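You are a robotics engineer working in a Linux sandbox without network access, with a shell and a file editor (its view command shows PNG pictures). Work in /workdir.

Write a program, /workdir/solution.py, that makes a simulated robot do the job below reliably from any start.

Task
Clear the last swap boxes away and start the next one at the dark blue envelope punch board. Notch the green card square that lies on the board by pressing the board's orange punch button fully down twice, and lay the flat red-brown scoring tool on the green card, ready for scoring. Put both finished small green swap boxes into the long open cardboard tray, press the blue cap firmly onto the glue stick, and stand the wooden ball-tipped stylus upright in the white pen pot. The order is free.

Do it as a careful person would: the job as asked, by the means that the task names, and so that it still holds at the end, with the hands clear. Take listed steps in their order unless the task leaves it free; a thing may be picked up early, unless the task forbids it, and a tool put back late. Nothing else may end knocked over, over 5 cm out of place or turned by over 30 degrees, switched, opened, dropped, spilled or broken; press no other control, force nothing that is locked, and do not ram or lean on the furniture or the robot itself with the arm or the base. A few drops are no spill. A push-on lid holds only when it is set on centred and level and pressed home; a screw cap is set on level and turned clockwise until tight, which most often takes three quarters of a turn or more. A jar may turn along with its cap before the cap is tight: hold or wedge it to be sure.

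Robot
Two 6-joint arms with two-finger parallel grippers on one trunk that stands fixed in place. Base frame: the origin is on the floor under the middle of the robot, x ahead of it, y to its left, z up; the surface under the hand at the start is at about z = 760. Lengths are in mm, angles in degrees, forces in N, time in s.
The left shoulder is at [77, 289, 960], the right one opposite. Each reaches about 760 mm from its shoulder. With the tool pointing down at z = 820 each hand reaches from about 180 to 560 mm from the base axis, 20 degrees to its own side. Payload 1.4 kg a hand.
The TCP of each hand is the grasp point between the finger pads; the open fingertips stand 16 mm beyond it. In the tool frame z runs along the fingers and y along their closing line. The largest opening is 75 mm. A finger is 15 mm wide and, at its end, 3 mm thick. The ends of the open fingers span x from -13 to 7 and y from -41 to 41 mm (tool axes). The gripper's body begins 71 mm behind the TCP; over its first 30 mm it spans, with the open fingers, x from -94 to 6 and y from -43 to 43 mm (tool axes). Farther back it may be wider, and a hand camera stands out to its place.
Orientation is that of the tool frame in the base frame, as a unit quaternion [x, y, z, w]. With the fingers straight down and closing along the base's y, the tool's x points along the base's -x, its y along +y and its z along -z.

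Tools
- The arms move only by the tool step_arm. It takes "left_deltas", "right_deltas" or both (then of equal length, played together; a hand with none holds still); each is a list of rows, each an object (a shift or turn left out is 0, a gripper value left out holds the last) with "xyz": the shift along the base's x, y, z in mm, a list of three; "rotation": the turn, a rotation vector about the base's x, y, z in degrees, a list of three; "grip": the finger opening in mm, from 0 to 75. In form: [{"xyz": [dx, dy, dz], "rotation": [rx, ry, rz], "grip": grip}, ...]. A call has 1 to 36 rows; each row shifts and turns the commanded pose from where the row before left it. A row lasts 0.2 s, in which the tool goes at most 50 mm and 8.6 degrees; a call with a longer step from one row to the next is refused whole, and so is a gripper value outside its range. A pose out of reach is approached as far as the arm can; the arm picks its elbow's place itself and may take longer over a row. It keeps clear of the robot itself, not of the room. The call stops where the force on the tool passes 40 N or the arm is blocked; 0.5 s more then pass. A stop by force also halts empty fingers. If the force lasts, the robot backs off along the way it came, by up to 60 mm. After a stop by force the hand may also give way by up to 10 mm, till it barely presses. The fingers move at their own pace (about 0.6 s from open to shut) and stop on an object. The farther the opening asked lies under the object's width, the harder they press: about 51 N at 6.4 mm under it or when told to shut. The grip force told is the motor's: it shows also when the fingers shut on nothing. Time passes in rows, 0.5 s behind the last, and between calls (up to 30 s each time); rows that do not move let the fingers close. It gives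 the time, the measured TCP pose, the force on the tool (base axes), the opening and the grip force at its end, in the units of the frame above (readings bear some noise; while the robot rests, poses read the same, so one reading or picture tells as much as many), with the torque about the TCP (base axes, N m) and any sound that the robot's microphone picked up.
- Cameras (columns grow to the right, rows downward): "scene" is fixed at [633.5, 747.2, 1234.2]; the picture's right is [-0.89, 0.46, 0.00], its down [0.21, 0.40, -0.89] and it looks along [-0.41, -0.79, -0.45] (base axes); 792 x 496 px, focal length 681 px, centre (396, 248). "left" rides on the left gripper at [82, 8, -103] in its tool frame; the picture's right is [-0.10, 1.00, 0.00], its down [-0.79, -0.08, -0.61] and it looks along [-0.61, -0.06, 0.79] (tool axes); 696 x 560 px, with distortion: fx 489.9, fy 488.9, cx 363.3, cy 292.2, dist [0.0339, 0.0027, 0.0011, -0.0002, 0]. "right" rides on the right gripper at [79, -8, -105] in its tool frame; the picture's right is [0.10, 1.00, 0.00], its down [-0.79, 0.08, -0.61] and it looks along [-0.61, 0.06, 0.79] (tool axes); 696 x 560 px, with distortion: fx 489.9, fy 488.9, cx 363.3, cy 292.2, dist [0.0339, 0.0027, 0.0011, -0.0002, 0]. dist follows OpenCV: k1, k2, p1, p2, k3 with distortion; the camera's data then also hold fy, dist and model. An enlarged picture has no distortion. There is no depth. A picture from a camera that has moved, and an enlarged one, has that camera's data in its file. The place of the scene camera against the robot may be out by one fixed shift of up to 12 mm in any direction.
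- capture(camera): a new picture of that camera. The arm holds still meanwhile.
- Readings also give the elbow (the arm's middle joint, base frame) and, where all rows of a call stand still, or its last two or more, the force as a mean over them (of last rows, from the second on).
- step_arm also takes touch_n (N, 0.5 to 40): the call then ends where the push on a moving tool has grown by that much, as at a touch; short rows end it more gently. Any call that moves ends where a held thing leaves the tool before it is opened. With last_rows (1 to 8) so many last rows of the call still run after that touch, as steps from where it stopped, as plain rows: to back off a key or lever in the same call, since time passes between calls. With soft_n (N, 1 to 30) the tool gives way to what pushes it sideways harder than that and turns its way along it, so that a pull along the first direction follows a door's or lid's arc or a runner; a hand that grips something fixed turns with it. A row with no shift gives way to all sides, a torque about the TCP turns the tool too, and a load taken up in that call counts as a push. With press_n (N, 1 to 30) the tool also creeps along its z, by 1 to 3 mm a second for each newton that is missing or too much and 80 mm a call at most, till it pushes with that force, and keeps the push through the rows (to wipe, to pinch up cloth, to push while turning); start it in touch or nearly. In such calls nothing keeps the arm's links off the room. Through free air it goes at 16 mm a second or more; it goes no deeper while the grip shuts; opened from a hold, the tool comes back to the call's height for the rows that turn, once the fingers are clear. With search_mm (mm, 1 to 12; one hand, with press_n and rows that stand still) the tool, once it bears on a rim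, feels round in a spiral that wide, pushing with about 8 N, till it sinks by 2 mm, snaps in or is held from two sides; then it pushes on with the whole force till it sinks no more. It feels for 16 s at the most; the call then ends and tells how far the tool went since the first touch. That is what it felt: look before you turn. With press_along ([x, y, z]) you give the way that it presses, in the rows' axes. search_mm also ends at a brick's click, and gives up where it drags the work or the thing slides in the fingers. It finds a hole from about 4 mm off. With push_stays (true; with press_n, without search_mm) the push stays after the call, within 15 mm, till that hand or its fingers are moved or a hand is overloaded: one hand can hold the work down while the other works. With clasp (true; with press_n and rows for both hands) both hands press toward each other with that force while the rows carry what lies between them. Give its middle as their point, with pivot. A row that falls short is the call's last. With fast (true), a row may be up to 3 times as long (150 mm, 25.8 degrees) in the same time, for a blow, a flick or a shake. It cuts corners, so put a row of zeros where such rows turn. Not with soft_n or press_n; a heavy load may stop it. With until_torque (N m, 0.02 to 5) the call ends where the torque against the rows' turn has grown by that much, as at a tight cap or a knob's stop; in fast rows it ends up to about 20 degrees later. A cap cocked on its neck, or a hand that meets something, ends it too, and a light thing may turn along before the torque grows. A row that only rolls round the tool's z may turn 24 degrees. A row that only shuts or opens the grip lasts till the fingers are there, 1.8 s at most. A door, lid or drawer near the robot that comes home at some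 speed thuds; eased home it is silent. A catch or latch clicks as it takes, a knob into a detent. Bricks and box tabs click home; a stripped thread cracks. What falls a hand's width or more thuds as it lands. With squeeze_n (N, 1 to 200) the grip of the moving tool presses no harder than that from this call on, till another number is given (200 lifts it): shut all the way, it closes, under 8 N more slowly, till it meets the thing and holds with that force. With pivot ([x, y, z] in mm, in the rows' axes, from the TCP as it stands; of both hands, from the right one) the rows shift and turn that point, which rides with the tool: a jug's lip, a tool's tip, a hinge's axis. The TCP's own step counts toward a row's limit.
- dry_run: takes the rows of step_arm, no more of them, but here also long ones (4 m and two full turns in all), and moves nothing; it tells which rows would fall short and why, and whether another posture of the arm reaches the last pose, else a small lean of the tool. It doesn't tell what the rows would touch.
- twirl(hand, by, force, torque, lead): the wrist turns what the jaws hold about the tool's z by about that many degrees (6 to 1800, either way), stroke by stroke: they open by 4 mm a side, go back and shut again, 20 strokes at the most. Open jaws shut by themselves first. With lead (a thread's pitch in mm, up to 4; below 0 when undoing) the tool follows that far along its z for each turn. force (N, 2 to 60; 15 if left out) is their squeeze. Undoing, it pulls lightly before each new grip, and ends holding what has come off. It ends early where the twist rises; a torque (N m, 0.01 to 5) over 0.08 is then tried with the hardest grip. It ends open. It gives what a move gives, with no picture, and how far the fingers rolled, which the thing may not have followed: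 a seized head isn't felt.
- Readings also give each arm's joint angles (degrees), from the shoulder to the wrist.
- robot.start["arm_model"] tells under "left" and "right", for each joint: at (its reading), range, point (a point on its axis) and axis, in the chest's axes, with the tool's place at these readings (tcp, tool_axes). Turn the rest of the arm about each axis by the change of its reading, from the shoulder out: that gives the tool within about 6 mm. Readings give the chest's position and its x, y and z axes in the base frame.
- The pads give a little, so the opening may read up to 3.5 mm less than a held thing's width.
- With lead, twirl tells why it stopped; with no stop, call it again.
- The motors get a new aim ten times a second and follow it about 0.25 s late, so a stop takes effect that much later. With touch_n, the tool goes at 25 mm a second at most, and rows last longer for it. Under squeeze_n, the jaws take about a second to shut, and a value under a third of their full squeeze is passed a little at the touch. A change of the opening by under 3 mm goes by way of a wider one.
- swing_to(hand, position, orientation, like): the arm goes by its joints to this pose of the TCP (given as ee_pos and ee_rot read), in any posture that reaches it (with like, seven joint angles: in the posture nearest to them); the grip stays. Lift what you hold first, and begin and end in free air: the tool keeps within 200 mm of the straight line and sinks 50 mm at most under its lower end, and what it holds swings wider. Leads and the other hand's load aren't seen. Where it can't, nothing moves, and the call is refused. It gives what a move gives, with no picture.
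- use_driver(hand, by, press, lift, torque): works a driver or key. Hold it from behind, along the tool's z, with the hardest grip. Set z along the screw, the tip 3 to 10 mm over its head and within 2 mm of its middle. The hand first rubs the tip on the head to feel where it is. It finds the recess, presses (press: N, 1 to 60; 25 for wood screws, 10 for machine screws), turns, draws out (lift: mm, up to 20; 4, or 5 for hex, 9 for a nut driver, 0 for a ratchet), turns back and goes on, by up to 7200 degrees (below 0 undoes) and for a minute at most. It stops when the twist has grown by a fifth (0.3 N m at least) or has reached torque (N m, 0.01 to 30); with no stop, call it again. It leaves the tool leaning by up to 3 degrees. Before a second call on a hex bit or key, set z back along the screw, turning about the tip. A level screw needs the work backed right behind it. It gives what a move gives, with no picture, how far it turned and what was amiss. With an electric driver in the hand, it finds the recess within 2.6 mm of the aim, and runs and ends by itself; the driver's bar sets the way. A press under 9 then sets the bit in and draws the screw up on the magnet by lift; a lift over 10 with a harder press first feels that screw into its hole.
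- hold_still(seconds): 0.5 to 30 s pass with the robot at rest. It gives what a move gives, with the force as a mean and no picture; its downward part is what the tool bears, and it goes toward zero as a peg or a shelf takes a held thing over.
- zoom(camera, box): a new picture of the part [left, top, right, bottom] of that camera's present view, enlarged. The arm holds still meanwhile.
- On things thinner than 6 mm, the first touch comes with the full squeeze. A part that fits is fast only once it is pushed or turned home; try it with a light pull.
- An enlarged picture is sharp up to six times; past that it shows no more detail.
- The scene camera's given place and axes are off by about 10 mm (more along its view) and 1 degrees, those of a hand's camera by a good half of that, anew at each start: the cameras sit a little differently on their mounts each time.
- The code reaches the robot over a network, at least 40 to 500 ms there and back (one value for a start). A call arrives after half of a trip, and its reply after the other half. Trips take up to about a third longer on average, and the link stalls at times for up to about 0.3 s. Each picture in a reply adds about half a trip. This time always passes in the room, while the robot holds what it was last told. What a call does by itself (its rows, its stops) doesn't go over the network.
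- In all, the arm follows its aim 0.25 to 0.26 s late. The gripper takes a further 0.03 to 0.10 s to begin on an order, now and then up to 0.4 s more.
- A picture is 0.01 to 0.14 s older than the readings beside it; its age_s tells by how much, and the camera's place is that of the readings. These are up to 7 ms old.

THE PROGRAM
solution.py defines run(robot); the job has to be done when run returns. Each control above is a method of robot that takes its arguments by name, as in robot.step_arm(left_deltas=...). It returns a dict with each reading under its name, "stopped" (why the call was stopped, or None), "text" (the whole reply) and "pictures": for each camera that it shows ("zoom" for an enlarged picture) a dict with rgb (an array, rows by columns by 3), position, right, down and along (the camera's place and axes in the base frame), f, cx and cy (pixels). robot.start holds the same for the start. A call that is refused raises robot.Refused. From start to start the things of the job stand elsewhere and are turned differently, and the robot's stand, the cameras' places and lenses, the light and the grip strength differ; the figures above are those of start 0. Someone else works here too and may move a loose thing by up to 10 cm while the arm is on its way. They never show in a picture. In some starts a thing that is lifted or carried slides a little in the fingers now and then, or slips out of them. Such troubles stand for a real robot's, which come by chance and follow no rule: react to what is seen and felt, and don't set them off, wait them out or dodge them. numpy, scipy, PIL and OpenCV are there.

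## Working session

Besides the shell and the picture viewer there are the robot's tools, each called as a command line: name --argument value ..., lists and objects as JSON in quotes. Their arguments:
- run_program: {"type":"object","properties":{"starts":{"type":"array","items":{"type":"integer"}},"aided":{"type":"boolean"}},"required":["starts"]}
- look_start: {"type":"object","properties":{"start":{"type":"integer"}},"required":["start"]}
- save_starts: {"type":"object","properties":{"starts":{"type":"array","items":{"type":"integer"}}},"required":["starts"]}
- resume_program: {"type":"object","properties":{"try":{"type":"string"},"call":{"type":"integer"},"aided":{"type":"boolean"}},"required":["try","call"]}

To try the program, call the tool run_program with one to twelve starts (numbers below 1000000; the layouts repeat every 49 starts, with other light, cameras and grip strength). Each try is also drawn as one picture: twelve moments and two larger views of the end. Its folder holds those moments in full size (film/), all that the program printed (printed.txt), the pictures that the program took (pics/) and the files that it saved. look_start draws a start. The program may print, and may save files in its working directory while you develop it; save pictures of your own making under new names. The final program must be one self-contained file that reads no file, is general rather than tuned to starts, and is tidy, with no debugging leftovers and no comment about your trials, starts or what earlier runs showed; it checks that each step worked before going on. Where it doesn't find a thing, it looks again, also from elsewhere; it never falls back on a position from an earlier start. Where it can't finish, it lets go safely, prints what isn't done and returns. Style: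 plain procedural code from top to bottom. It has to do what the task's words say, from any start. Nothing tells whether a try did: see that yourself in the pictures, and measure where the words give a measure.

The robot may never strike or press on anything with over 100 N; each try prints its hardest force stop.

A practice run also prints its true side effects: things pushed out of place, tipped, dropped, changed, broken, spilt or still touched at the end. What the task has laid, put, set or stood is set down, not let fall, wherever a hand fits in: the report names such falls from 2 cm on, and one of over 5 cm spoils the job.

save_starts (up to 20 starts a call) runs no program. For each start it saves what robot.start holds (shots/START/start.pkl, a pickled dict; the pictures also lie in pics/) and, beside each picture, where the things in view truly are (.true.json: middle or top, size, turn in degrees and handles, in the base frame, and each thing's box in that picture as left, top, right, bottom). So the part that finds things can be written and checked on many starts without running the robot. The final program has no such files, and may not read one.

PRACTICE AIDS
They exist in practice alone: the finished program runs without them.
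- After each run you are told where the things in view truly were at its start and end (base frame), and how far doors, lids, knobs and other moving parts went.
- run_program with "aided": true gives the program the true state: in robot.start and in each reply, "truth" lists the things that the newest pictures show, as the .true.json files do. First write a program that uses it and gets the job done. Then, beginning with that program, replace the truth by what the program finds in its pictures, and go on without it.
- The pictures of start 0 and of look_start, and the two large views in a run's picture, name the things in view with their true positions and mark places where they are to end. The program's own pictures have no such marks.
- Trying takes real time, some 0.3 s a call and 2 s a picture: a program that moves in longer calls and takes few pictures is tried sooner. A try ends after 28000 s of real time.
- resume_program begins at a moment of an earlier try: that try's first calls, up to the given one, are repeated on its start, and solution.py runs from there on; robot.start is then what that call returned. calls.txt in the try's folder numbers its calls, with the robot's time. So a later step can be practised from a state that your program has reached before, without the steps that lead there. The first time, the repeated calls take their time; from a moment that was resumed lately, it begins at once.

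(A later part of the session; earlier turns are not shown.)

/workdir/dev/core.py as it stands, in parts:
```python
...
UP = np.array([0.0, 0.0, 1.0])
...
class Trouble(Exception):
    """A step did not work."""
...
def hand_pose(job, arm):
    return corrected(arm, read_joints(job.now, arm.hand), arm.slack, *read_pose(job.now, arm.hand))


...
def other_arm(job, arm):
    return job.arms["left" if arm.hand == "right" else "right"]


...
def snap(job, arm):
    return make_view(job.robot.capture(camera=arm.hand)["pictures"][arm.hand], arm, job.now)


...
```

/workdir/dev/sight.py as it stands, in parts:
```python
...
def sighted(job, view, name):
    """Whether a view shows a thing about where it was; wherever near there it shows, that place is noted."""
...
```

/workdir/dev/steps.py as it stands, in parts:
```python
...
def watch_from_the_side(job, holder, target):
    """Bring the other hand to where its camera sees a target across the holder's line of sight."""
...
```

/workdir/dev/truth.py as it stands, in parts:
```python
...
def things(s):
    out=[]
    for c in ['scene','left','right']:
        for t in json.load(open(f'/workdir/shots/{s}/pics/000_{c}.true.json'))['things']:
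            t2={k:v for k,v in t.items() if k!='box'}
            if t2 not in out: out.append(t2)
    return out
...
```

```bash
cd /workdir; cat dev/steps.py
```

```text
from itertools import chain
from core import *
from sight import *


# ---------------------------------------------------------------- ways to take things and to set them down

ROUND = np.arange(0, 360, 10.0)
AHEAD = np.array([1.0, 0.0, 0.0])
SPARE = 16.0


def tips_at(along, yaw, tilt, roll, aside, width, gap, depth, liking=0.0):
    """Grips with the fingertips a gap above a thing's foot, and the pads, at that depth beyond the TCP, over its axis."""
    axes = attitude(yaw, tilt, roll)
    pads = apply(axes, np.array([-2.0, 0.0, depth])) * [1, 1, 0]
    place = np.outer(along, AHEAD) - pads + np.outer(gap + 0.7 + np.abs(axes[:, 2]) @ [8.6, 10.0, 16.0], UP)
    ways = make_ways(place, yaw, tilt, roll, aside, width + SPARE + 2 * np.abs(aside), liking)
    return ways[ways[:, OPENING] <= 75]


def width_in(grips):
    """How wide the thing is between the fingers."""
    return grips[..., OPENING] - SPARE - 2 * np.abs(grips[..., ASIDE])


def box_grips():
    """Across either side, also askew, since the box turns square to the fingers as they shut."""
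    side, skew, tilt, aside = combinations(ROUND[::9], [-30, -20, -10, 0, 10, 20, 30], np.arange(0, 49, 4.0), [-8, 0, 8])
    width = (np.where(side % 180, 54, 36) + 18 * np.abs(heading(skew)[:, 1])) / heading(skew)[:, 0]
    return tips_at(0 * side, side + skew, tilt, 0, aside, width, 3, 9, -0.25 * np.abs(skew))


def cap_grips():
    return tips_at(*combinations(0, ROUND, np.arange(0, 49, 3.0)), 0, 0, 25.5, 9, 7)


def low_enough(grips):
    """Leave out grips on a thin thing whose higher fingertip would pass over it."""
    rise = (grips[:, OPENING] - SPARE) * np.abs(heading(grips[:, ROLL])[:, 1])
    return grips[(grips[:, ASIDE] * grips[:, ROLL] >= 0) | (rise <= 3)]


def stylus_grips():
    along, yaw, tilt, *rest = combinations([-34, 0, 28], [0, 180], np.arange(-18, 19, 6.0), *[[-14, -7, 0, 7, 14]] * 2)
    return low_enough(tips_at(along, yaw, tilt, *rest, 7, 0, 11, -3.0 * (along > 0) - 0.15 * np.maximum(tilt, 0)))


def tool_grips():
    along, *rest = combinations([-28, -5, 15], [0, 180], np.arange(-20, 21, 5.0), [-5, 0, 5], [-20, -10, 0, 10, 20])
    return low_enough(tips_at(along, *rest, 18, 0, 13, -0.15 * np.abs(along + 5)))


def laid(grips, spots, yaws):
    """For each grip, the ways to set the thing down as it lay, at any of the spots and turned by any of the yaws."""
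    spot, yaw = combinations(np.arange(len(spots)), yaws)
    grips = grips[:, None]
    places = np.array(spots)[spot] + apply(turn(np.outer(yaw, UP)), grips[..., :3])
    return make_ways(places, (grips[..., YAW] + yaw) % 360, grips[..., TILT], 0, 0, width_in(grips) + SPARE, 0)


def box_drops(job, name, grips):
    """Into either half of the tray, or into the half that the other box has left free."""
    tray, other = job.things["tray"], job.things.get("second box" if name == "first box" else "first box")
    sides = [-np.sign((other.place - tray.place) @ heading(tray.yaw))] if other and in_tray(job, other) else [-1, 1]
    return laid(grips, [(45 * side, 0, 4) for side in sides], ROUND)


def cap_drops(job, name, grips):
    return laid(grips, [CAP_SEAT * UP], ROUND)


def stylus_drops(job, name, grips):
    """With the free end on the pot's floor and the held end leaning a little away from the hand, close to the far rim."""
    end = np.where(grips[:, :1] > 15, -1, 1)
    foot = apply(np.swapaxes(attitude(*grips[:, YAW:ASIDE].T), 1, 2), 54 * end * AHEAD + 4.5 * UP - grips[:, :3]) * [1, 0, 1]
    yaw, lean, top = combinations(np.arange(5, 360, 15.0), [9.0, 12.0, 15.0, 18.0, 21.0], [25.0, 29.0])
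    forwards = end * np.cos(np.radians(grips[:, YAW, None]))
    tilt = grips[:, TILT, None] - (90 - lean) * forwards
    spot = 4 * UP + ((1.7 * lean - top) * forwards)[..., None] * heading(yaw)
    return make_ways(spot - apply(attitude(yaw, tilt), foot.round()[:, None]), yaw, tilt, 0, 0, 19, 0.5 * (top - 29 - lean + 12))


def toward_ruler(job):
    card = job.things["card"]
    return bearing(job.things["button"].place - card.place) - card.yaw


def tool_drops(job, name, grips):
    """Onto the card, more or less along the ruler that bears the button."""
    return laid(grips, [2.5 * UP - 4 * heading(toward_ruler(job))], toward_ruler(job) + np.r_[60:121:10, 240:301:10])


def board_drops(job, name, grips):
    """Onto the board beside the card, where either hand can take the thing anew."""
    ruler = toward_ruler(job)
    spots = [90 * heading(ruler + side) - 12 * heading(ruler) - 0.7 * UP for side in (-90, 90)]
    return laid(grips, spots, ruler + np.r_[-60:61:15, 120:241:15])


HANDLING = {
    "box": SimpleNamespace(grips=box_grips(), thinnest=30, touch=0, squeeze=20, goal="tray", drops=box_drops, hover=HOVER,
                           load=[(0, 10, 33)]),
    "cap": SimpleNamespace(grips=cap_grips(), thinnest=19, touch=0, squeeze=40, goal="stick", drops=cap_drops, hover=45,
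                           load=[(0, 14, 19)]),
    "stylus": SimpleNamespace(grips=stylus_grips(), thinnest=1.5, touch=9, squeeze=16, goal="pot", drops=stylus_drops, hover=115,
                              load=[(-50, 4, 6), (0, 4, 6), (50, 4, 6)]),
    "tool": SimpleNamespace(grips=tool_grips(), thinnest=10, touch=9, squeeze=30, goal="card", drops=tool_drops, hover=HOVER,
                            load=[(-48, 3, 10), (0, 3, 10), (48, 3, 10)]),
}


def plan_for(job, name, goal, drops, hover, bonus=0.0):
    """The arm and grip that suit best both where a thing lies and a goal; a bonus may favour some of the drops there."""
    plan = SimpleNamespace(name=name, goal=goal, drops=drops, hover=hover, bonus=bonus, score=-np.inf)
    grips = HANDLING[kind_of(name)].grips
    for arm in job.arms.values():
        scores = rate(job, arm, name, grips, HOVER)
        good = np.argsort(-scores)[:min(400, np.isfinite(scores).sum())]
        if len(good):
            scores = scores[good] + (rate(job, arm, goal, drops(job, name, grips[good]), hover) + bonus).max(1)
            if scores.max() > plan.score:
                plan.score, plan.arm, plan.grip = scores.max(), arm, grips[good[scores.argmax()]]
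    return plan


def best_plan(job, name):
    """Straight to the thing's goal or, if that is awkward, first to a place on the board from which it is easier."""
    how = HANDLING[kind_of(name)]
    plan = plan_for(job, name, how.goal, how.drops, how.hover)
    if plan.score < -3:
        plain = how.grips[~how.grips[:, ROLL:OPENING].any(1)]
        onward = np.vstack([rate(job, arm, "card", board_drops(job, name, plain), HOVER)
                            + rate(job, arm, how.goal, how.drops(job, name, plain), how.hover).max(1, keepdims=True)
                            for arm in job.arms.values()])
        plan = max(plan, plan_for(job, name, "card", board_drops, HOVER, onward.max(0) - 28), key=lambda plan: plan.score)
    if plan.score == -np.inf:
        raise Trouble("no hand has room for the " + name)
    return plan


def best_way(job, arm, name, ways, hover, bonus=0.0):
    scores = rate(job, arm, name, ways, hover) + bonus
    if scores.max() == -np.inf:
        raise Trouble("the hand has no room at the " + name)
    return ways[scores.argmax()]


# ---------------------------------------------------------------- taking and setting down

def holds(job, plan):
    return HANDLING[kind_of(plan.name)].thinnest < job.now[plan.arm.hand + "_opening"] < width_in(plan.grip) + 4


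def pick(job, name):
    """Take a thing and lift it; gives the plan for it."""
    how = HANDLING[kind_of(name)]
    for _ in range(4):
        locate(job, name, how.goal, "card", "button")
        plan = best_plan(job, name)
        arm = take_turn(job, plan.arm)
        place, axes = stance(job.things[name], plan.grip)
        swing(job, arm, perch(place, axes, HOVER), axes, grip=plan.grip[OPENING], rest=1)
        if still_there(job, arm, name):
            break
    else:
        raise Trouble(f"the {name} does not stay in its place")
    place, axes = stance(job.things[name], plan.grip)
    line(job, arm, place + 28 * UP, axes, rest=1)
    left = sink(job, arm, place, how.touch)
    note(job, arm, "at", name, left)
    if left > 5:
        raise Trouble(f"the fingers met something on their way down to the {name}")
    if how.touch:
        bear(job, arm, -3 * UP, rows=2)
    if how.touch and plan.grip[ROLL]:
        set_grip(job, arm, width_in(plan.grip) + 6)
        sink(job, arm, place - 2 * UP, how.touch, step=3.0)
        bear(job, arm, -3 * UP, rows=2)
    set_grip(job, arm, 0, squeeze_n=how.squeeze)
    if plan.grip[ASIDE] or plan.grip[LIKING] < -4:
        set_grip(job, arm, job.now[arm.hand + "_opening"] + 8)
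        set_grip(job, arm, 0)
    note(job, arm, "shut", name, plan.grip)
    if not holds(job, plan):
        raise Trouble("the fingers missed the " + name)
    plan.origin, plan.pose, job.held = job.things.pop(name), hand_pose(job, arm), plan
    place, axes = plan.pose
    plan.foot = (plan.origin.place - place) @ axes * [1, 0, 1]
    yaw, tilt = plan.grip[YAW:ROLL]
    plan.grip = make_ways(-attitude(yaw, tilt) @ plan.foot, yaw, tilt, 0, 0, width_in(plan.grip) + SPARE, 0)
    arm.load = np.array([(*(placed(x * AHEAD + z * UP, plan.origin) - place) @ axes * [1, 0, 1], radius) for x, z, radius in how.load])
    lift(job, arm, HOVER)
    return plan


def bring(job, plan):
    """Look whether the goal is still there and carry the held thing over it; gives the hand's pose to set it down."""
    goal = look_for(job, plan.arm, plan.goal)
    drops = plan.drops(job, plan.name, plan.grip[None])[0]
    place, axes = stance(goal, best_way(job, plan.arm, plan.goal, drops, plan.hover, plan.bonus))
    swing(job, take_turn(job, plan.arm), place + plan.hover * UP, axes, rest=1)
    snap(job, plan.arm)
    if not holds(job, plan):
        raise Trouble(f"the {plan.name} has slipped out")
    return place, axes


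def release(job, plan):
    """Open the fingers, note where the thing has been left, and draw the hand back."""
    arm = plan.arm
    place, axes = hand_pose(job, arm)
    set_grip(job, arm, min(75, job.now[arm.hand + "_opening"] + 12))
    job.held, arm.load = None, EMPTY
    yaw = bearing(axes @ plan.pose[1].T @ heading(plan.origin.yaw))
    job.things[plan.name] = job.things["pot"] if plan.goal == "pot" else SimpleNamespace(place=place + axes @ plan.foot, yaw=yaw)
    lift(job, arm, 50, pace=12)


def set_down(job, plan, place, axes):
    line(job, plan.arm, place + 14 * UP, axes, rest=1)
    left = sink(job, plan.arm, place, 6 if plan.goal == "pot" else 1)
    note(job, plan.arm, "down", left)
    if left > 14:
        raise Trouble(f"the {plan.name} met something on its way down")
    release(job, plan)
    look_for(job, plan.arm, plan.name)


def move_thing(job, name):
    plan = pick(job, name)
    set_down(job, plan, *bring(job, plan))


# ---------------------------------------------------------------- the cap

CAP_RADIUS, NECK_RADIUS = 12.6, 10.3


def watch_from_the_side(job, holder, target):
    """Bring the other hand to where its camera sees a target across the holder's line of sight."""
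    arm = other_arm(job, holder)
    places, axes, _, _, _, far = stations(job, arm, target, np.arange(230, 420, 30.0), 16.0)
    sights = (target - places - axes @ arm.eye) / far[:, None]
    across = np.abs(sights @ hand_pose(job, holder)[1][:, 1])
    best = np.argmax(across - 0.001 * far)
    swing(job, arm, places[best], axes[best], rest=1, grip=75)
    note(job, arm, "side", across[best], far[best], sights[best])


def upright_axis(views, middle, radius, heights):
    """Where an upright cylinder near that middle stands, from its outline at these heights in two pictures."""
    for reach in (6.0, 2.0):
        steps, normals, offsets = np.arange(-reach, reach, 0.05), [], []
        for view in views:
            across, edges = heading(bearing(middle - view.place) + 90), 1.0
            for side in (-radius, radius):
                strip = sample(view.rgb, project(view, middle + (side + steps[:, None]) * across + heights[:, None, None] * UP))
                rise = np.gradient(cv2.GaussianBlur(np.log(strip + 10), (0, 0), 2), axis=1)
                edges *= 0.002 + cv2.GaussianBlur(np.linalg.norm(rise, axis=2), (0, 0), 2 * reach).mean(0)
            normals.append(across)
            offsets.append(steps[np.argmax(edges)])
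        middle = middle + np.linalg.solve([*normals, UP], [*offsets, 0])
    return middle


def cap_offset(job, plan):
    """How far the stick's neck stands beside the held cap, from an enlarged picture of each hand."""
    place, axes = hand_pose(job, plan.arm)
    cap, stick = place + axes @ plan.foot, job.things["stick"]
    views = [enlarged(job, arm, (cap + stick.place + 72 * UP) / 2, 30.0) for arm in job.arms.values()]
    cap = upright_axis(views, cap, CAP_RADIUS, np.linspace(1.5, 6, 20))
    stick.place = upright_axis(views, stick.place, NECK_RADIUS, np.linspace(64, 74, 40))
    note(job, plan.arm, "cap in hand", (cap - place) @ axes, plan.foot, "cap", cap, "stick", stick.place)
    return (stick.place - cap) * [1, 1, 0]


def fit_cap(job, name):
    """Lower the cap over the stick's neck, aiming anew where it lands on the rim, and press it till it snaps home."""
    plan = pick(job, name)
    arm, (seat, axes) = plan.arm, bring(job, plan)
    if plan.goal != "stick":
        return set_down(job, plan, seat, axes)
    watch_from_the_side(job, arm, job.things["stick"].place + 80 * UP)
    snap(job, other_arm(job, arm))
    job.heard = ""
    for _ in range(12):
        line(job, arm, seat + 36 * UP, axes, pace=10, rest=1)
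        offset = cap_offset(job, plan)
        seat[:2] = (hand_pose(job, arm)[0] + offset)[:2]
        if np.linalg.norm(offset) < 5:
            sink(job, arm, seat + 23 * UP)
            note(job, arm, "aim", hand_pose(job, arm)[0] - seat)
            push(job, arm, (seat[2] + 7 - hand_pose(job, arm)[0][2]) * UP, pace=3, rest=1)
            note(job, arm, "peck", hand_pose(job, arm)[0] - seat)
            if hand_pose(job, arm)[0][2] < seat[2] + 13.5:
                break
        line(job, arm, seat + 46 * UP, axes, pace=12)
    else:
        raise Trouble("the cap does not go over the stick's neck")
    sink(job, arm, seat + UP)
    for force in (4, 8, 12, 15, 18, 21, 24, 27, 30):
        if "snap" in job.heard:
            break
        bear(job, arm, 0.5 * (seat - hand_pose(job, arm)[0]) * [1, 1, 0] - force * UP, rest=2)
        note(job, arm, "press", force, hand_pose(job, arm)[0] - seat)
    if "snap" not in job.heard and hand_pose(job, arm)[0][2] > seat[2] + 2:
        raise Trouble("the cap does not snap home")
    job.capped = True
    bear(job, arm, -UP)
    note(job, arm, "eased", hand_pose(job, arm)[0] - seat)
    release(job, plan)
    job.things["stick"].place[:2] = job.things[name].place[:2]
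    look_for(job, arm, name)


# ---------------------------------------------------------------- the button

def press_button(job, name):
    """Press the button once, harder each time till it clicks home, and let it come up again."""
    ways = tips_at(*combinations(0, ROUND, 21), 0, 0, -SPARE, 24, 16)
    for _ in range(4):
        arm = take_turn(job, nearest_arm(job, locate(job, name)))
        way = best_way(job, arm, name, ways, HOVER)
        place, axes = stance(job.things[name], way)
        swing(job, arm, perch(place, axes, HOVER), axes, grip=0, rest=1, squeeze_n=200)
        if still_there(job, arm, name):
            break
    else:
        raise Trouble("the button does not stay in its place")
    place, axes = stance(job.things[name], way)
    along = attitude(bearing(place - arm.points[0]), 18.0)[:, 2]
    line(job, arm, place + 14 * UP, axes, rest=1)
    sink(job, arm, place, 8)
    note(job, arm, "on button")
    job.heard = ""
    for force in (28, 41, 28, 45, 28, 49):
        try:
            bear(job, arm, force * along, rows=4 if force < 30 else 2, rest=4)
        except Trouble:
            pass
        pressed = "click" in job.heard
        note(job, arm, "press", force)
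        if pressed:
            break
    job.presses += pressed
    bear(job, arm, 0 * along)
    line(job, arm, place + 30 * UP, axes)
    if not pressed:
        raise Trouble("the button did not click")


# ---------------------------------------------------------------- the job

UNEXPLORED = [(400, 0, 1000, TABLE + 100)]
CHORES = {"button": (press_button, "the card is not notched twice"),
          "first box": (move_thing, "a swap box is not in the tray"),
          "second box": (move_thing, "a swap box is not in the tray"),
          "cap": (fit_cap, "the cap is not on the glue stick"),
          "stylus": (move_thing, "the stylus is not in the pen pot"),
          "tool": (move_thing, "the scoring tool is not on the card")}


def is_done(job, name):
    thing, kind = job.things.get(name), kind_of(name)
    if kind == "button":
        return job.presses >= 2
    goal = job.things.get(HANDLING[kind].goal)
    if not thing or not goal:
        return False
    if kind == "box":
        return in_tray(job, thing)
    return np.linalg.norm((thing.place - goal.place)[:2]) < 20 and (kind != "cap" or job.capped)


def recover(job):
    """After a step has failed: put a held thing back where it was, and lift the hand clear."""
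    arm, plan = job.busy, job.held
    if plan and not holds(job, plan):
        job.held, arm.load = None, EMPTY
    elif plan:
        arm = take_turn(job, plan.arm)
        lift(job, arm, 50)
        swing(job, arm, plan.pose[0] + HOVER * UP, plan.pose[1])
        plan.goal = None
        return set_down(job, plan, *plan.pose)
    if hand_pose(job, arm)[0][2] < TABLE + 110:
        lift(job, arm, 50, grip=min(75, job.now[arm.hand + "_opening"] + 10))


def attempt(job, step, *arguments, **options):
    """Whether a step goes through."""
    try:
        step(job, *arguments, **options)
    except (Trouble, job.robot.Refused) as trouble:
        print(f"{step.__name__.replace('_', ' ')}: {trouble}")
        note(job, job.busy, "TROUBLE", step.__name__, [a for a in arguments if isinstance(a, str)], trouble)
        return False
    return True


def work(job, name):
    """Do one chore, in several tries if need be; give it up if a thing that it needs is nowhere to be found."""
    needs = ["card", "button"] + ([] if name == "button" else [name, HANDLING[kind_of(name)].goal])
    for _ in range(5):
        if is_done(job, name) or not attempt(job, locate, *needs) or is_done(job, name):
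            return
        if not attempt(job, CHORES[name][0], name):
            any(attempt(job, recover) for _ in range(3))


def first_view_of_card(job, arm):
    """Have a hand look at green patches, in the first pictures or else round the table, till it sees the whole card."""
    start = job.robot.start
    first = (make_view(picture, job.arms.get(camera), start) for camera, picture in sorted(start["pictures"].items()))
    for hint in chain(first, look_round(job)):
        outline = card_outline(hint)
        if outline is not None and card_sighting(view := look_at(job, arm, on_level(hint, outline * 1.0, CARD_TOP).mean(0), 390)):
            return view
    raise Trouble("the card cannot be found")


def calibrate_arms(job):
    """Have each hand look at the card from many sides, and find from that how far the arms' readings are out."""
    views, been = {hand: [] for hand in HANDS}, {hand: [] for hand in HANDS}
    for _ in range(2):
        for hand, arm in job.arms.items():
            if not card_sightings(views[hand]):
                views[hand].append(first_view_of_card(job, arm))
                been[hand].append(joints_now(job, arm))
            seen = card_sightings(views[hand])
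            for pose in card_stations(job, arm, seen[0].middle, been[hand], 9 - len(seen)):
                if attempt(job, swing, take_turn(job, arm), *pose, rest=1):
                    views[hand].append(snap(job, arm))
        sightings = [card_sightings(views[hand]) for hand in HANDS]
        calibrate(sightings)
    if min(map(len, sightings)) < 5:
        raise Trouble("the hand cameras see too little of the card")
    note(job, arm, "calibrated", [len(seen) for seen in sightings], [(a.offsets, a.mount, a.foot) for a in job.arms.values()])


def run(robot):
    arms = {hand: make_arm(robot.start, hand) for hand in HANDS}
    job = SimpleNamespace(robot=robot, now=robot.start, arms=arms, busy=arms["left"], held=None, things={}, clutter=UNEXPLORED,
                          presses=0, capped=False, heard="")
    job.out = open("out.txt", "w", buffering=1)
    if any(attempt(job, calibrate_arms) for _ in range(3)):
        attempt(job, survey)
        for _ in range(2):
            for name in CHORES:
                work(job, name)
            if attempt(job, survey) and all(is_done(job, name) for name in CHORES):
                break
    attempt(job, park, job.busy)
    for name, (_, lack) in CHORES.items():
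        if not is_done(job, name):
            print("Not done:", lack)
    return job
```

```bash
cd /workdir; cp dev/core.py dev/core_c7.py; cp dev/sight.py dev/sight_c7.py; cp dev/steps.py dev/steps_c7.py
python3 - <<'E'
s=open('dev/steps.py').read()
s=s.replace('''    watch_from_the_side(job, arm, job.things["stick"].place + 80 * UP)
    snap(job, other_arm(job, arm))
    job.heard = ""
''','''    stick = job.things["stick"]
    watch_from_the_side(job, arm, stick.place + 80 * UP)
    if not sighted(job, snap(job, other_arm(job, arm)), "stick"):
        raise Trouble("the glue stick is no longer under the cap")
    job.things["stick"], job.heard = stick, ""
''')
s=s.replace('''    if "snap" not in job.heard and hand_pose(job, arm)[0][2] > seat[2] + 2:
''','''    if "snap" not in job.heard and not -6 < hand_pose(job, arm)[0][2] - seat[2] < 2:
''')
s=s.replace('''    snap(job, plan.arm)
    if not holds''','''    if not holds''')
open('dev/steps.py','w').write(s)
E
grep -n "snap(" dev/steps.py; cat dev/o.sh; cat dev/lib.py | sed -n 1,200p | grep -n "class Log" -A40
```

```text
285:    if not sighted(job, snap(job, other_arm(job, arm)), "stick"):
435:                    views[hand].append(snap(job, arm))
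#!/bin/bash
# o.sh RUN pattern : compact log
grep -v "^      " /workdir/runs/$1/out.txt | sed 's/ F \[[^]]*\]//; s/  */ /g; s/\[ /[/g' | grep -i -E "${2:-.}" | cut -c1-${3:-170}
7:class Log:
8-    def __init__(s,robot):
9-        s.r=robot; s.start=robot.start; s.last=robot.start; s.log=[('start',{},robot.start)]; s.Refused=robot.Refused
10-    def __getattr__(s,n):
11-        def f(**k):
12-            r=getattr(s.r,n)(**k); s.log.append((n,k,r))
13-            if 'time' in r: s.last=r
14-            else: r['readings']={a:b for a,b in s.last.items() if a not in('pictures','truth','arm_model')}
15-            return r
16-        return f
17-    def save(s): pickle.dump(s.log,open('log.pkl','wb'))
18-def pose(r,h): return np.array(r[h+'_ee_pos']),R.from_quat(r[h+'_ee_rot']).as_matrix()
19-def rows(dp,rv,step=30,turn=6,grip=None):
20-    n=int(max(1,np.ceil(np.linalg.norm(dp)/step),np.ceil(np.linalg.norm(rv)/turn)))
21-    out=[{'xyz':list(map(float,np.array(dp)/n)),'rotation':list(map(float,np.array(rv)/n))} for i in range(n)]
22-    if grip is not None: out[0]['grip']=grip
23-    return out
24-def move(rb,h,p,Rt=None,grip=None,step=30,hold=1,**k):
25-    p0,R0=pose(rb.last,h)
26-    rv=np.zeros(3) if Rt is None else R.from_matrix(Rt@R0.T).as_rotvec(degrees=True)
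27-    return rb.step_arm(**{h+'_deltas':rows(np.array(p)-p0,rv,step,grip=grip)+[{}]*hold},**k)
28-J=[0,1,3,4,5,6]
29-def fk(m,q,chest=np.array([0,0,960.]),full=False):
30-    T=np.eye(3); t=np.zeros(3); pts=[]; ax=[]
31-    for j in J:
32-        a=np.array(m['axis'][j]); a=a/np.linalg.norm(a); c=np.array(m['point'][j])
33-        pts.append(T@c+t+chest); ax.append(T@a)
34-        Q=R.from_rotvec(a*(q[j]-m['at'][j]),degrees=True).as_matrix()
35-        t=t+T@(c-Q@c); T=T@Q
36-    Rt=T@R.from_matrix(np.array(m['tool_axes']).T).as_matrix()
37-    p=T@np.array(m['tcp'])+t+chest
38-    return (p,Rt,np.array(pts),np.array(ax)) if full else (p,Rt)
39-def ik(m,p,Rt,q0):
40-    q=np.array(q0,float)
41-    for i in range(30):
42-        p0,R0,pts,ax=fk(m,q,full=True)
43-        e=np.r_[p-p0,R.from_matrix(Rt@R0.T).as_rotvec()*200]
44-        if np.linalg.norm(e)<1e-3: break
45-        Jm=np.vstack([np.cross(ax,p0-pts).T,ax.T*200])
46-        q[J]+=np.clip(np.degrees(np.linalg.solve(Jm.T@Jm+np.eye(6),Jm.T@e)),-20,20)
47-    return q
```

run_program --starts '[51,80,3,5]'

```text
start 51: the program ran to its end; ended at 664 s after 382 calls; force stops 0; side effects: none; picture: runs/036_start51/film.png
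truly, at the start (base frame, mm): orange punch button middle [399.0, 0.0, 787.0], slid to -0.0 (shut 0.0, open 8.0); swap box middle [549.0, 165.0, 773.0], turned -90.0 degrees; cardboard tray top [301.0, 285.0, 764.0], turned -100.0 degrees; swap box middle [549.0, 75.0, 773.0], turned -90.0 degrees; glue stick middle [549.0, -35.0, 804.0], turned -90.0 degrees; scoring tool middle [300.0, -249.0, 763.0], turned 137.0 degrees; card square middle [335.0, 0.0, 768.0]; ball stylus middle [395.0, -406.0, 764.0], turned -166.0 degrees; pen pot top [440.0, -195.0, 764.0], turned -90.0 degrees; envelope punch board middle [341.0, -1.0, 771.0], turned -90.0 degrees; pen pot middle [440.0, -195.0, 809.0], turned -90.0 degrees; cardboard tray middle [301.0, 285.0, 774.0], turned -100.0 degrees; glue stick cap middle [550.0, -120.0, 778.0], turned -90.0 degrees; circle punch lever middle [547.0, -326.0, 802.0], turned to -0.0 degrees (shut 0.0, open 7.0); grid paper pad middle [649.0, -15.0, 762.0], turned -86.0 degrees; circle punch middle [554.0, -325.0, 775.0], turned -86.0 degrees
truly, at the end (base frame, mm): orange punch button middle [399.0, 0.0, 787.0], slid to -0.0 (shut 0.0, open 8.0); swap box middle [299.0, 329.0, 773.0], turned -60.0 degrees; glue stick middle [551.0, -34.0, 804.0], turned -90.0 degrees; scoring tool middle [332.0, -3.0, 771.0], turned -78.0 degrees; card square middle [335.0, 0.0, 768.0]; ball stylus middle [457.0, -221.0, 818.0], turned 95.0 degrees; pen pot top [442.0, -198.0, 764.0], turned -91.0 degrees; cardboard tray middle [302.0, 285.0, 774.0], turned -100.0 degrees; heart punch lever middle [554.0, -434.0, 803.0], turned to -0.0 degrees (shut 0.0, open 7.0); flower embosser lever middle [563.0, -551.0, 808.0], turned to -0.0 degrees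 (shut 0.0, open 7.0); chipboard tag middle [525.0, -680.0, 761.0], turned -87.0 degrees; heart punch middle [559.0, -435.0, 775.0], turned -95.0 degrees; pen pot middle [442.0, -198.0, 809.0], turned -91.0 degrees; circle punch lever middle [547.0, -326.0, 802.0], turned to -0.0 degrees (shut 0.0, open 7.0)
truly, parts that move: orange punch button slides from 0 (shut) to 8 (open) mm: -0 at the start, -0 to 8 on the way, -0 at the end; circle punch lever turns from 0 (shut) to 7 (open) degrees: -0 at the start, -0 to -0 on the way, -0 at the end; heart punch lever turns from 0 (shut) to 7 (open) degrees: -0 at the start, -0 to -0 on the way, -0 at the end; flower embosser lever turns from 0 (shut) to 7 (open) degrees: -0 at the start, -0 to -0 on the way, -0 at the end; kitchen scale tare button slides from 0 (shut) to 2 (open) mm: -0 at the start, -0 to -0 on the way, -0 at the end
cal [335.1  -4.4  -0.2 104.3] 0.6110291981332577 [9, 9]
cal [335.2  -4.5  -0.2 104.2] 0.6117880298894415 [9, 9]

start 80: the program ran to its end; ended at 531 s after 278 calls; force stops 0; side effects: none; picture: runs/036_start80/film.png
truly, at the start (base frame, mm): orange punch button middle [349.0, 50.0, 787.0], slid to -0.0 (shut 0.0, open 8.0); swap box middle [499.0, 215.0, 773.0], turned -90.0 degrees; cardboard tray top [301.0, 312.0, 764.0], turned -36.0 degrees; swap box middle [499.0, 125.0, 773.0], turned -90.0 degrees; glue stick middle [499.0, 15.0, 804.0], turned -90.0 degrees; scoring tool middle [221.0, -225.0, 763.0], turned 45.0 degrees; card square middle [285.0, 50.0, 768.0]; ball stylus middle [333.0, -321.0, 764.0], turned -155.0 degrees; pen pot top [390.0, -145.0, 764.0], turned -90.0 degrees; cardboard tray middle [301.0, 312.0, 774.0], turned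 -36.0 degrees; pen pot middle [390.0, -145.0, 809.0], turned -90.0 degrees; envelope punch board middle [291.0, 49.0, 771.0], turned -90.0 degrees; card square middle [504.0, 386.0, 763.0]; glue stick cap middle [500.0, -70.0, 778.0], turned -90.0 degrees; circle punch lever middle [497.0, -276.0, 802.0], turned to -0.0 degrees (shut 0.0, open 7.0); craft mat middle [581.0, 365.0, 761.0], turned -86.0 degrees
truly, at the end (base frame, mm): orange punch button middle [350.0, 50.0, 787.0], slid to -0.0 (shut 0.0, open 8.0); swap box middle [264.0, 338.0, 773.0], turned 14.0 degrees; cardboard tray top [301.0, 312.0, 764.0], turned -36.0 degrees; swap box middle [335.0, 285.0, 773.0], turned -96.0 degrees; glue stick middle [499.0, 15.0, 804.0], turned -90.0 degrees; scoring tool middle [281.0, 50.0, 771.0], turned 78.0 degrees; card square middle [285.0, 50.0, 768.0]; cardboard tray middle [301.0, 312.0, 774.0], turned -36.0 degrees; kitchen scale tare button middle [468.0, 629.0, 779.0], slid to -0.0 (shut 0.0, open 2.0); flower embosser lever middle [513.0, -501.0, 808.0], turned to -0.0 degrees (shut 0.0, open 7.0); chipboard tag middle [475.0, -630.0, 761.0], turned -87.0 degrees; flower embosser middle [513.0, -501.0, 775.0], turned -88.0 degrees; card square middle [504.0, 386.0, 763.0]
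truly, parts that move: orange punch button slides from 0 (shut) to 8 (open) mm: -0 at the start, -0 to 8 on the way, -0 at the end; circle punch lever turns from 0 (shut) to 7 (open) degrees: -0 at the start, -0 to -0 on the way, -0 at the end; flower embosser lever turns from 0 (shut) to 7 (open) degrees: -0 at the start, -0 to -0 on the way, -0 at the end; heart punch lever turns from 0 (shut) to 7 (open) degrees: -0 at the start, -0 to -0 on the way, -0 at the end; kitchen scale tare button slides from 0 (shut) to 2 (open) mm: -0 at the start, -0 to -0 on the way, -0 at the end
cal [286.9  51.4  -0.4 104.4] 0.7601593485598334 [9, 8]
cal [287.1  51.9  -0.4 104.4] 1.0328484218311107 [9, 9]

start 3: the program ran to its end; ended at 526 s after 286 calls; force stops 2, the hardest at 40 N; side effects: none; picture: runs/036_start3/film.png
truly, at the start (base frame, mm): orange punch button middle [399.0, 50.0, 787.0], slid to -0.0 (shut 0.0, open 8.0); swap box middle [549.0, 215.0, 773.0], turned -90.0 degrees; cardboard tray top [354.0, 415.0, 764.0], turned -91.0 degrees; swap box middle [549.0, 125.0, 773.0], turned -90.0 degrees; glue stick middle [549.0, 15.0, 804.0], turned -90.0 degrees; scoring tool middle [218.0, -155.0, 763.0], turned 96.0 degrees; card square middle [335.0, 50.0, 768.0]; ball stylus middle [323.0, -248.0, 764.0], turned 175.0 degrees; pen pot top [416.0, -164.0, 764.0], turned 112.0 degrees; envelope punch board middle [341.0, 49.0, 771.0], turned -90.0 degrees; pen pot middle [416.0, -164.0, 809.0], turned 112.0 degrees; cardboard tray middle [354.0, 415.0, 774.0], turned -91.0 degrees; card square middle [554.0, 386.0, 763.0]; glue stick cap middle [550.0, -70.0, 778.0], turned -90.0 degrees; craft mat middle [631.0, 365.0,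 761.0], turned -86.0 degrees; grid paper pad middle [649.0, 35.0, 762.0], turned -86.0 degrees
truly, at the end (base frame, mm): orange punch button middle [400.0, 50.0, 787.0], slid to -0.0 (shut 0.0, open 8.0); swap box middle [353.0, 461.0, 773.0], turned -40.0 degrees; cardboard tray top [354.0, 416.0, 764.0], turned -91.0 degrees; swap box middle [356.0, 371.0, 773.0], turned -41.0 degrees; glue stick middle [550.0, 15.0, 804.0], turned -90.0 degrees; scoring tool middle [330.0, 49.0, 771.0], turned 121.0 degrees; card square middle [335.0, 50.0, 768.0]; ball stylus middle [442.0, -151.0, 817.0], turned -161.0 degrees; pen pot top [419.0, -161.0, 764.0], turned 115.0 degrees; cardboard tray middle [354.0, 416.0, 774.0], turned -91.0 degrees; kitchen scale tare button middle [518.0, 629.0, 779.0], slid to -0.0 (shut 0.0, open 2.0); flower embosser lever middle [563.0, -501.0, 808.0], turned to -0.0 degrees (shut 0.0, open 7.0); chipboard tag middle [525.0, -630.0, 761.0], turned -87.0 degrees; heart punch lever middle [554.0, -385.0, 803.0], turned to -0.0 degrees (shut 0.0, open 7.0); flower embosser middle [563.0, -501.0, 775.0], turned -88.0 degrees
truly, parts that move: orange punch button slides from 0 (shut) to 8 (open) mm: -0 at the start, -0 to 1.2 on the way, -0 at the end; flower embosser lever turns from 0 (shut) to 7 (open) degrees: -0 at the start, -0 to -0 on the way, -0 at the end; circle punch lever turns from 0 (shut) to 7 (open) degrees: -0 at the start, -0 to -0 on the way, -0 at the end; heart punch lever turns from 0 (shut) to 7 (open) degrees: -0 at the start, -0 to -0 on the way, -0 at the end; kitchen scale tare button slides from 0 (shut) to 2 (open) mm: -0 at the start, -0 to -0 on the way, -0 at the end
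cal [335.8  50.4  -0.3 104. ] 0.7250099398122861 [9, 9]
cal [335.9  50.4  -0.3 104. ] 0.7261363187329494 [9, 9]

start 5: the program ran to its end; ended at 471 s after 259 calls; force stops 0; side effects: none; picture: runs/036_start5/film.png
truly, at the start (base frame, mm): orange punch button middle [449.0, 100.0, 787.0], slid to -0.0 (shut 0.0, open 8.0); swap box middle [599.0, 265.0, 773.0], turned -90.0 degrees; cardboard tray top [398.0, 390.0, 764.0], turned -128.0 degrees; swap box middle [599.0, 175.0, 773.0], turned -90.0 degrees; glue stick middle [599.0, 65.0, 804.0], turned -90.0 degrees; scoring tool middle [283.0, -154.0, 763.0], turned -135.0 degrees; card square middle [385.0, 100.0, 768.0]; ball stylus middle [391.0, -316.0, 764.0], turned 144.0 degrees; pen pot top [490.0, -95.0, 764.0], turned -90.0 degrees; envelope punch board middle [391.0, 99.0, 771.0], turned -90.0 degrees; pen pot middle [490.0, -95.0, 809.0], turned -90.0 degrees; cardboard tray middle [398.0, 390.0, 774.0], turned -128.0 degrees; glue stick cap middle [600.0, -20.0, 778.0], turned -90.0 degrees; circle punch lever middle [597.0, -226.0, 802.0], turned to -0.0 degrees (shut 0.0, open 7.0); card square middle [604.0, 436.0, 763.0]; circle punch middle [603.0, -225.0, 775.0], turned -86.0 degrees
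truly, at the end (base frame, mm): orange punch button middle [450.0, 100.0, 787.0], slid to -0.0 (shut 0.0, open 8.0); swap box middle [371.0, 354.0, 773.0], turned -78.0 degrees; cardboard tray top [398.0, 390.0, 764.0], turned -128.0 degrees; swap box middle [429.0, 425.0, 773.0], turned -78.0 degrees; glue stick middle [599.0, 65.0, 804.0], turned -90.0 degrees; scoring tool middle [382.0, 99.0, 771.0], turned 118.0 degrees; card square middle [385.0, 100.0, 768.0]; ball stylus middle [488.0, -91.0, 806.0], turned -161.0 degrees; pen pot top [490.0, -95.0, 764.0], turned -90.0 degrees; cardboard tray middle [398.0, 390.0, 774.0], turned -128.0 degrees
truly, parts that move: orange punch button slides from 0 (shut) to 8 (open) mm: -0 at the start, -0 to 8 on the way, -0 at the end; circle punch lever turns from 0 (shut) to 7 (open) degrees: -0 at the start, -0 to -0 on the way, -0 at the end; heart punch lever turns from 0 (shut) to 7 (open) degrees: -0 at the start, -0 to -0 on the way, -0 at the end; flower embosser lever turns from 0 (shut) to 7 (open) degrees: -0 at the start, -0 to -0 on the way, -0 at the end; kitchen scale tare button slides from 0 (shut) to 2 (open) mm: -0 at the start, -0 to -0 on the way, -0 at the end
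cal [386.8  96.7  -0.1 104.4] 0.7063236709025014 [9, 9]
cal [386.9  96.7  -0.1 104.4] 0.718430862117379 [9, 9]
```

```bash
cd /workdir; dev/o.sh 036_start3 "button|press" ; echo; for s in 51 80 3 5; do echo == $s; dev/o.sh 036_start$s "stylus|trouble|down" 200; done; cat runs/036_start3/printed.txt
```

```text
153 l sighted button [399. 49. 768.7] [0. 1. 0.] 0 0.58 [375. 61.5 876.2] o 0.0 
162 l on button [392. 53.9 809.9] o 0.0 
164 l press 28 [391.5 53.8 807. ] o 0.0 
165 l press 41 [393.3 52.8 809.5] o 0.5 stopped in row 4 (left hand): the force on the tool passed its limit a heard: click
170 l sighted button [400. 48.5 768.7] [1. -0.5 0. ] 0 0.56 [371.3 64.7 865. ] o 0.1 
179 l on button [394.9 51.5 809.4] o 0.1 
181 l press 28 [394.5 52. 807. ] o 0.1 
182 l press 41 [395.2 51.2 808.6] o 0.1 stopped in row 4 (left hand): the force on the tool passed its limit a heard: click
340 r press 4 [-1. 0.2 0. ] [544.1 11.5 851.7] o 24.8 
342 r press 8 [-1.4 -0.3 -1. ] [543.7 11. 850.6] o 24.8 
344 r press 12 [-1.7 -1.1 -2.4] [543.4 10.3 849.3] o 24.8 
346 r press 15 [-3.1 -0.9 -4.7] [542.1 10.5 847. ] o 24.8 heard: snap

== 51
226 l down 1.0860908720961788 [299.3 327.2 784.7] o 52.6 
266 l down 0.3961480413379377 [291. 242.6 783.9] o 52.7 
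420 r sighted stylus [399.5 -411. 760. ] [1.5 0.5 0. ] 0 0.83 [367.4 -417.9 840.2] o 23.1 
430 r at stylus 0.689235718512009 [370.9 -418.6 777.4] o 23.1 
433 r shut stylus [30. -0. 16.7 180. 0. 0. 0. 23. -3. ] [371.9 -418.6 777.6] o 7.3 
448 r down -0.7050468921709125 [302.4 63.9 785.1] o 7.3 
453 r sighted stylus [320.6 85.2 768. ] [-1.5 0.5 0.5] -1 0.90 [274.5 8.9 985.8] o 74.9 
470 l sighted stylus [316.6 80.2 768. ] [-4. -5. 0.] -175 0.49 [359.5 124. 845. ] o 22.8 
475 l sighted stylus [320.1 82.7 768. ] [3.5 2.5 0. ] 175 0.94 [289.6 113.4 968. ] o 75.1 
478 l sighted stylus [320.1 82.7 768. ] [0. 0. 0.] 0 0.94 [278. 88.3 968.1] o 75.1 
491 l at stylus 0.048745462828492236 [345.9 107.6 786.6] o 23.0 
495 l shut stylus [-35.5 0. 18.6 180. -18. 0. 0. 23. -0. ] [346.7 107.7 786.8] o 7.2 
514 l down -3.6375083931442305 [448.2 -213.9 851.6] o 7.2 
520 l sighted stylus NO [348.8 -71.6 996.6] o 74.9 
523 l sighted stylus NO [260.2 -153.7 970.2] o 74.9 
528 l sighted stylus NO [453.6 -17.2 965.8] o 74.9 
610 r down -1.1089708211479774 [332.4 -1.8 786.6] o 16.6 
== 80
213 l down 4.777641603248526 [333.1 288.7 786.5] o 52.9 
252 l down 0.06485557434496059 [265.6 341.4 783.4] o 34.9 
335 r sighted stylus [333. -320.5 760. ] [0. -0.5 0. ] 0 0.77 [330.1 -319.4 837.8] o 22.8 
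345 r at stylus -1.172978306899381 [330.8 -321.6 775.5] o 22.8 
349 r shut stylus [2. -0. 16.7 180. 0. 0. 0. 23. -0. ] [331.7 -322.3 776. ] o 8.6 
362 r down -0.225807164579237 [268.4 -38.7 783.8] o 8.6 
368 r sighted stylus [272.8 -37.7 768. ] [3. 0. 0.2] -1 0.91 [239.8 -82.4 999.1] o 74.5 
387 l sighted stylus [266.3 -42.7 768. ] [-6.5 -5. 0. ] -174 0.45 [315.5 -4.8 848.3] o 23.1 
392 l sighted stylus [269.8 -39.7 768. ] [3.5 3. 0. ] 175 0.93 [249.1 -6. 970.3] o 74.8 
396 l sighted stylus [269.8 -39.2 768. ] [0. 0.5 0. ] 1 0.93 [232.3 -24. 974.4] o 74.8 
411 l at stylus -1.6788340363070802 [295.6 -16.6 784.9] o 22.9 
414 l shut stylus [-35.5 0. 18.6 180. -18. 0. 0. 23. -0. ] [296.1 -16.7 785.1] o 7.2 
431 l down -1.8903603165650793 [399.5 -154.6 851.1] o 7.1 
437 l sighted stylus [391.5 -143. 760. ] [0. 0. 0.] 0 0.28 [322.9 -39.9 1027.6] o 75.1 
475 r down -0.9798279038554938 [284.7 66.1 785.8] o 14.9 
== 3
220 l down 1.5457249015383923 [353.4 460.9 785.6] o 52.8 
264 l down 1.0532417712267943 [355.8 368.4 783.6] o 53.0 
368 r sighted stylus NO [377.2 -261.7 842.7] o 22.7 
372 r sighted stylus [326. -249.5 760. ] [1.5 0. 0. ] 0 0.78 [275.3 -264.3 992.7] o 75.1 
386 r at stylus 1.4803014512351638 [362.7 -254.1 781.1] o 22.8 
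393 r shut stylus [-35.5 1.4 19.7 180. -18. 7. 0. 23. -0. ] [364.5 -255.7 780.4] o 6.5 
409 r down 1.4710599104423636 [434.2 -157. 860.3] o 6.5 
416 r sighted stylus [419. -163.5 760. ] [0. 0. 0.] 0 0.34 [335. -199.8 1041.2] o 74.8 
462 l down 0.12377885100875119 [333.4 47.4 788.2] o 16.4 
== 5
206 l down 0.9490270506947809 [424.9 423.9 785.2] o 53.1 
246 l down 0.8481737335697517 [367.5 353.7 783.3] o 52.8 
320 r sighted stylus NO [426. -357.3 838.1] o 23.0 
323 r sighted stylus [393.5 -322. 760. ] [0.5 0. 0. ] 0 0.85 [339.3 -322.4 988.3] o 75.0 
336 r at stylus 3.670779956509932 [421.1 -343.4 782.9] o 23.2 
343 r shut stylus [-34.3 1.4 19.2 180. -12. 7. 0. 23. -0. ] [421.1 -344.1 783. ] o 7.3 
360 r down -0.8628393755534489 [502.7 -95.6 853.9] o 7.0 
366 r sighted stylus [492. -99.5 760. ] [0. 0. 0.] 0 0.20 [426.7 -133.2 1019.2] o 74.9 
409 l down 0.492548394788173 [385.3 94.7 788.5] o 16.6 
cal [335.8  50.4  -0.3 104. ] 0.7250099398122861 [9, 9]
cal [335.9  50.4  -0.3 104. ] 0.7261363187329494 [9, 9]
```

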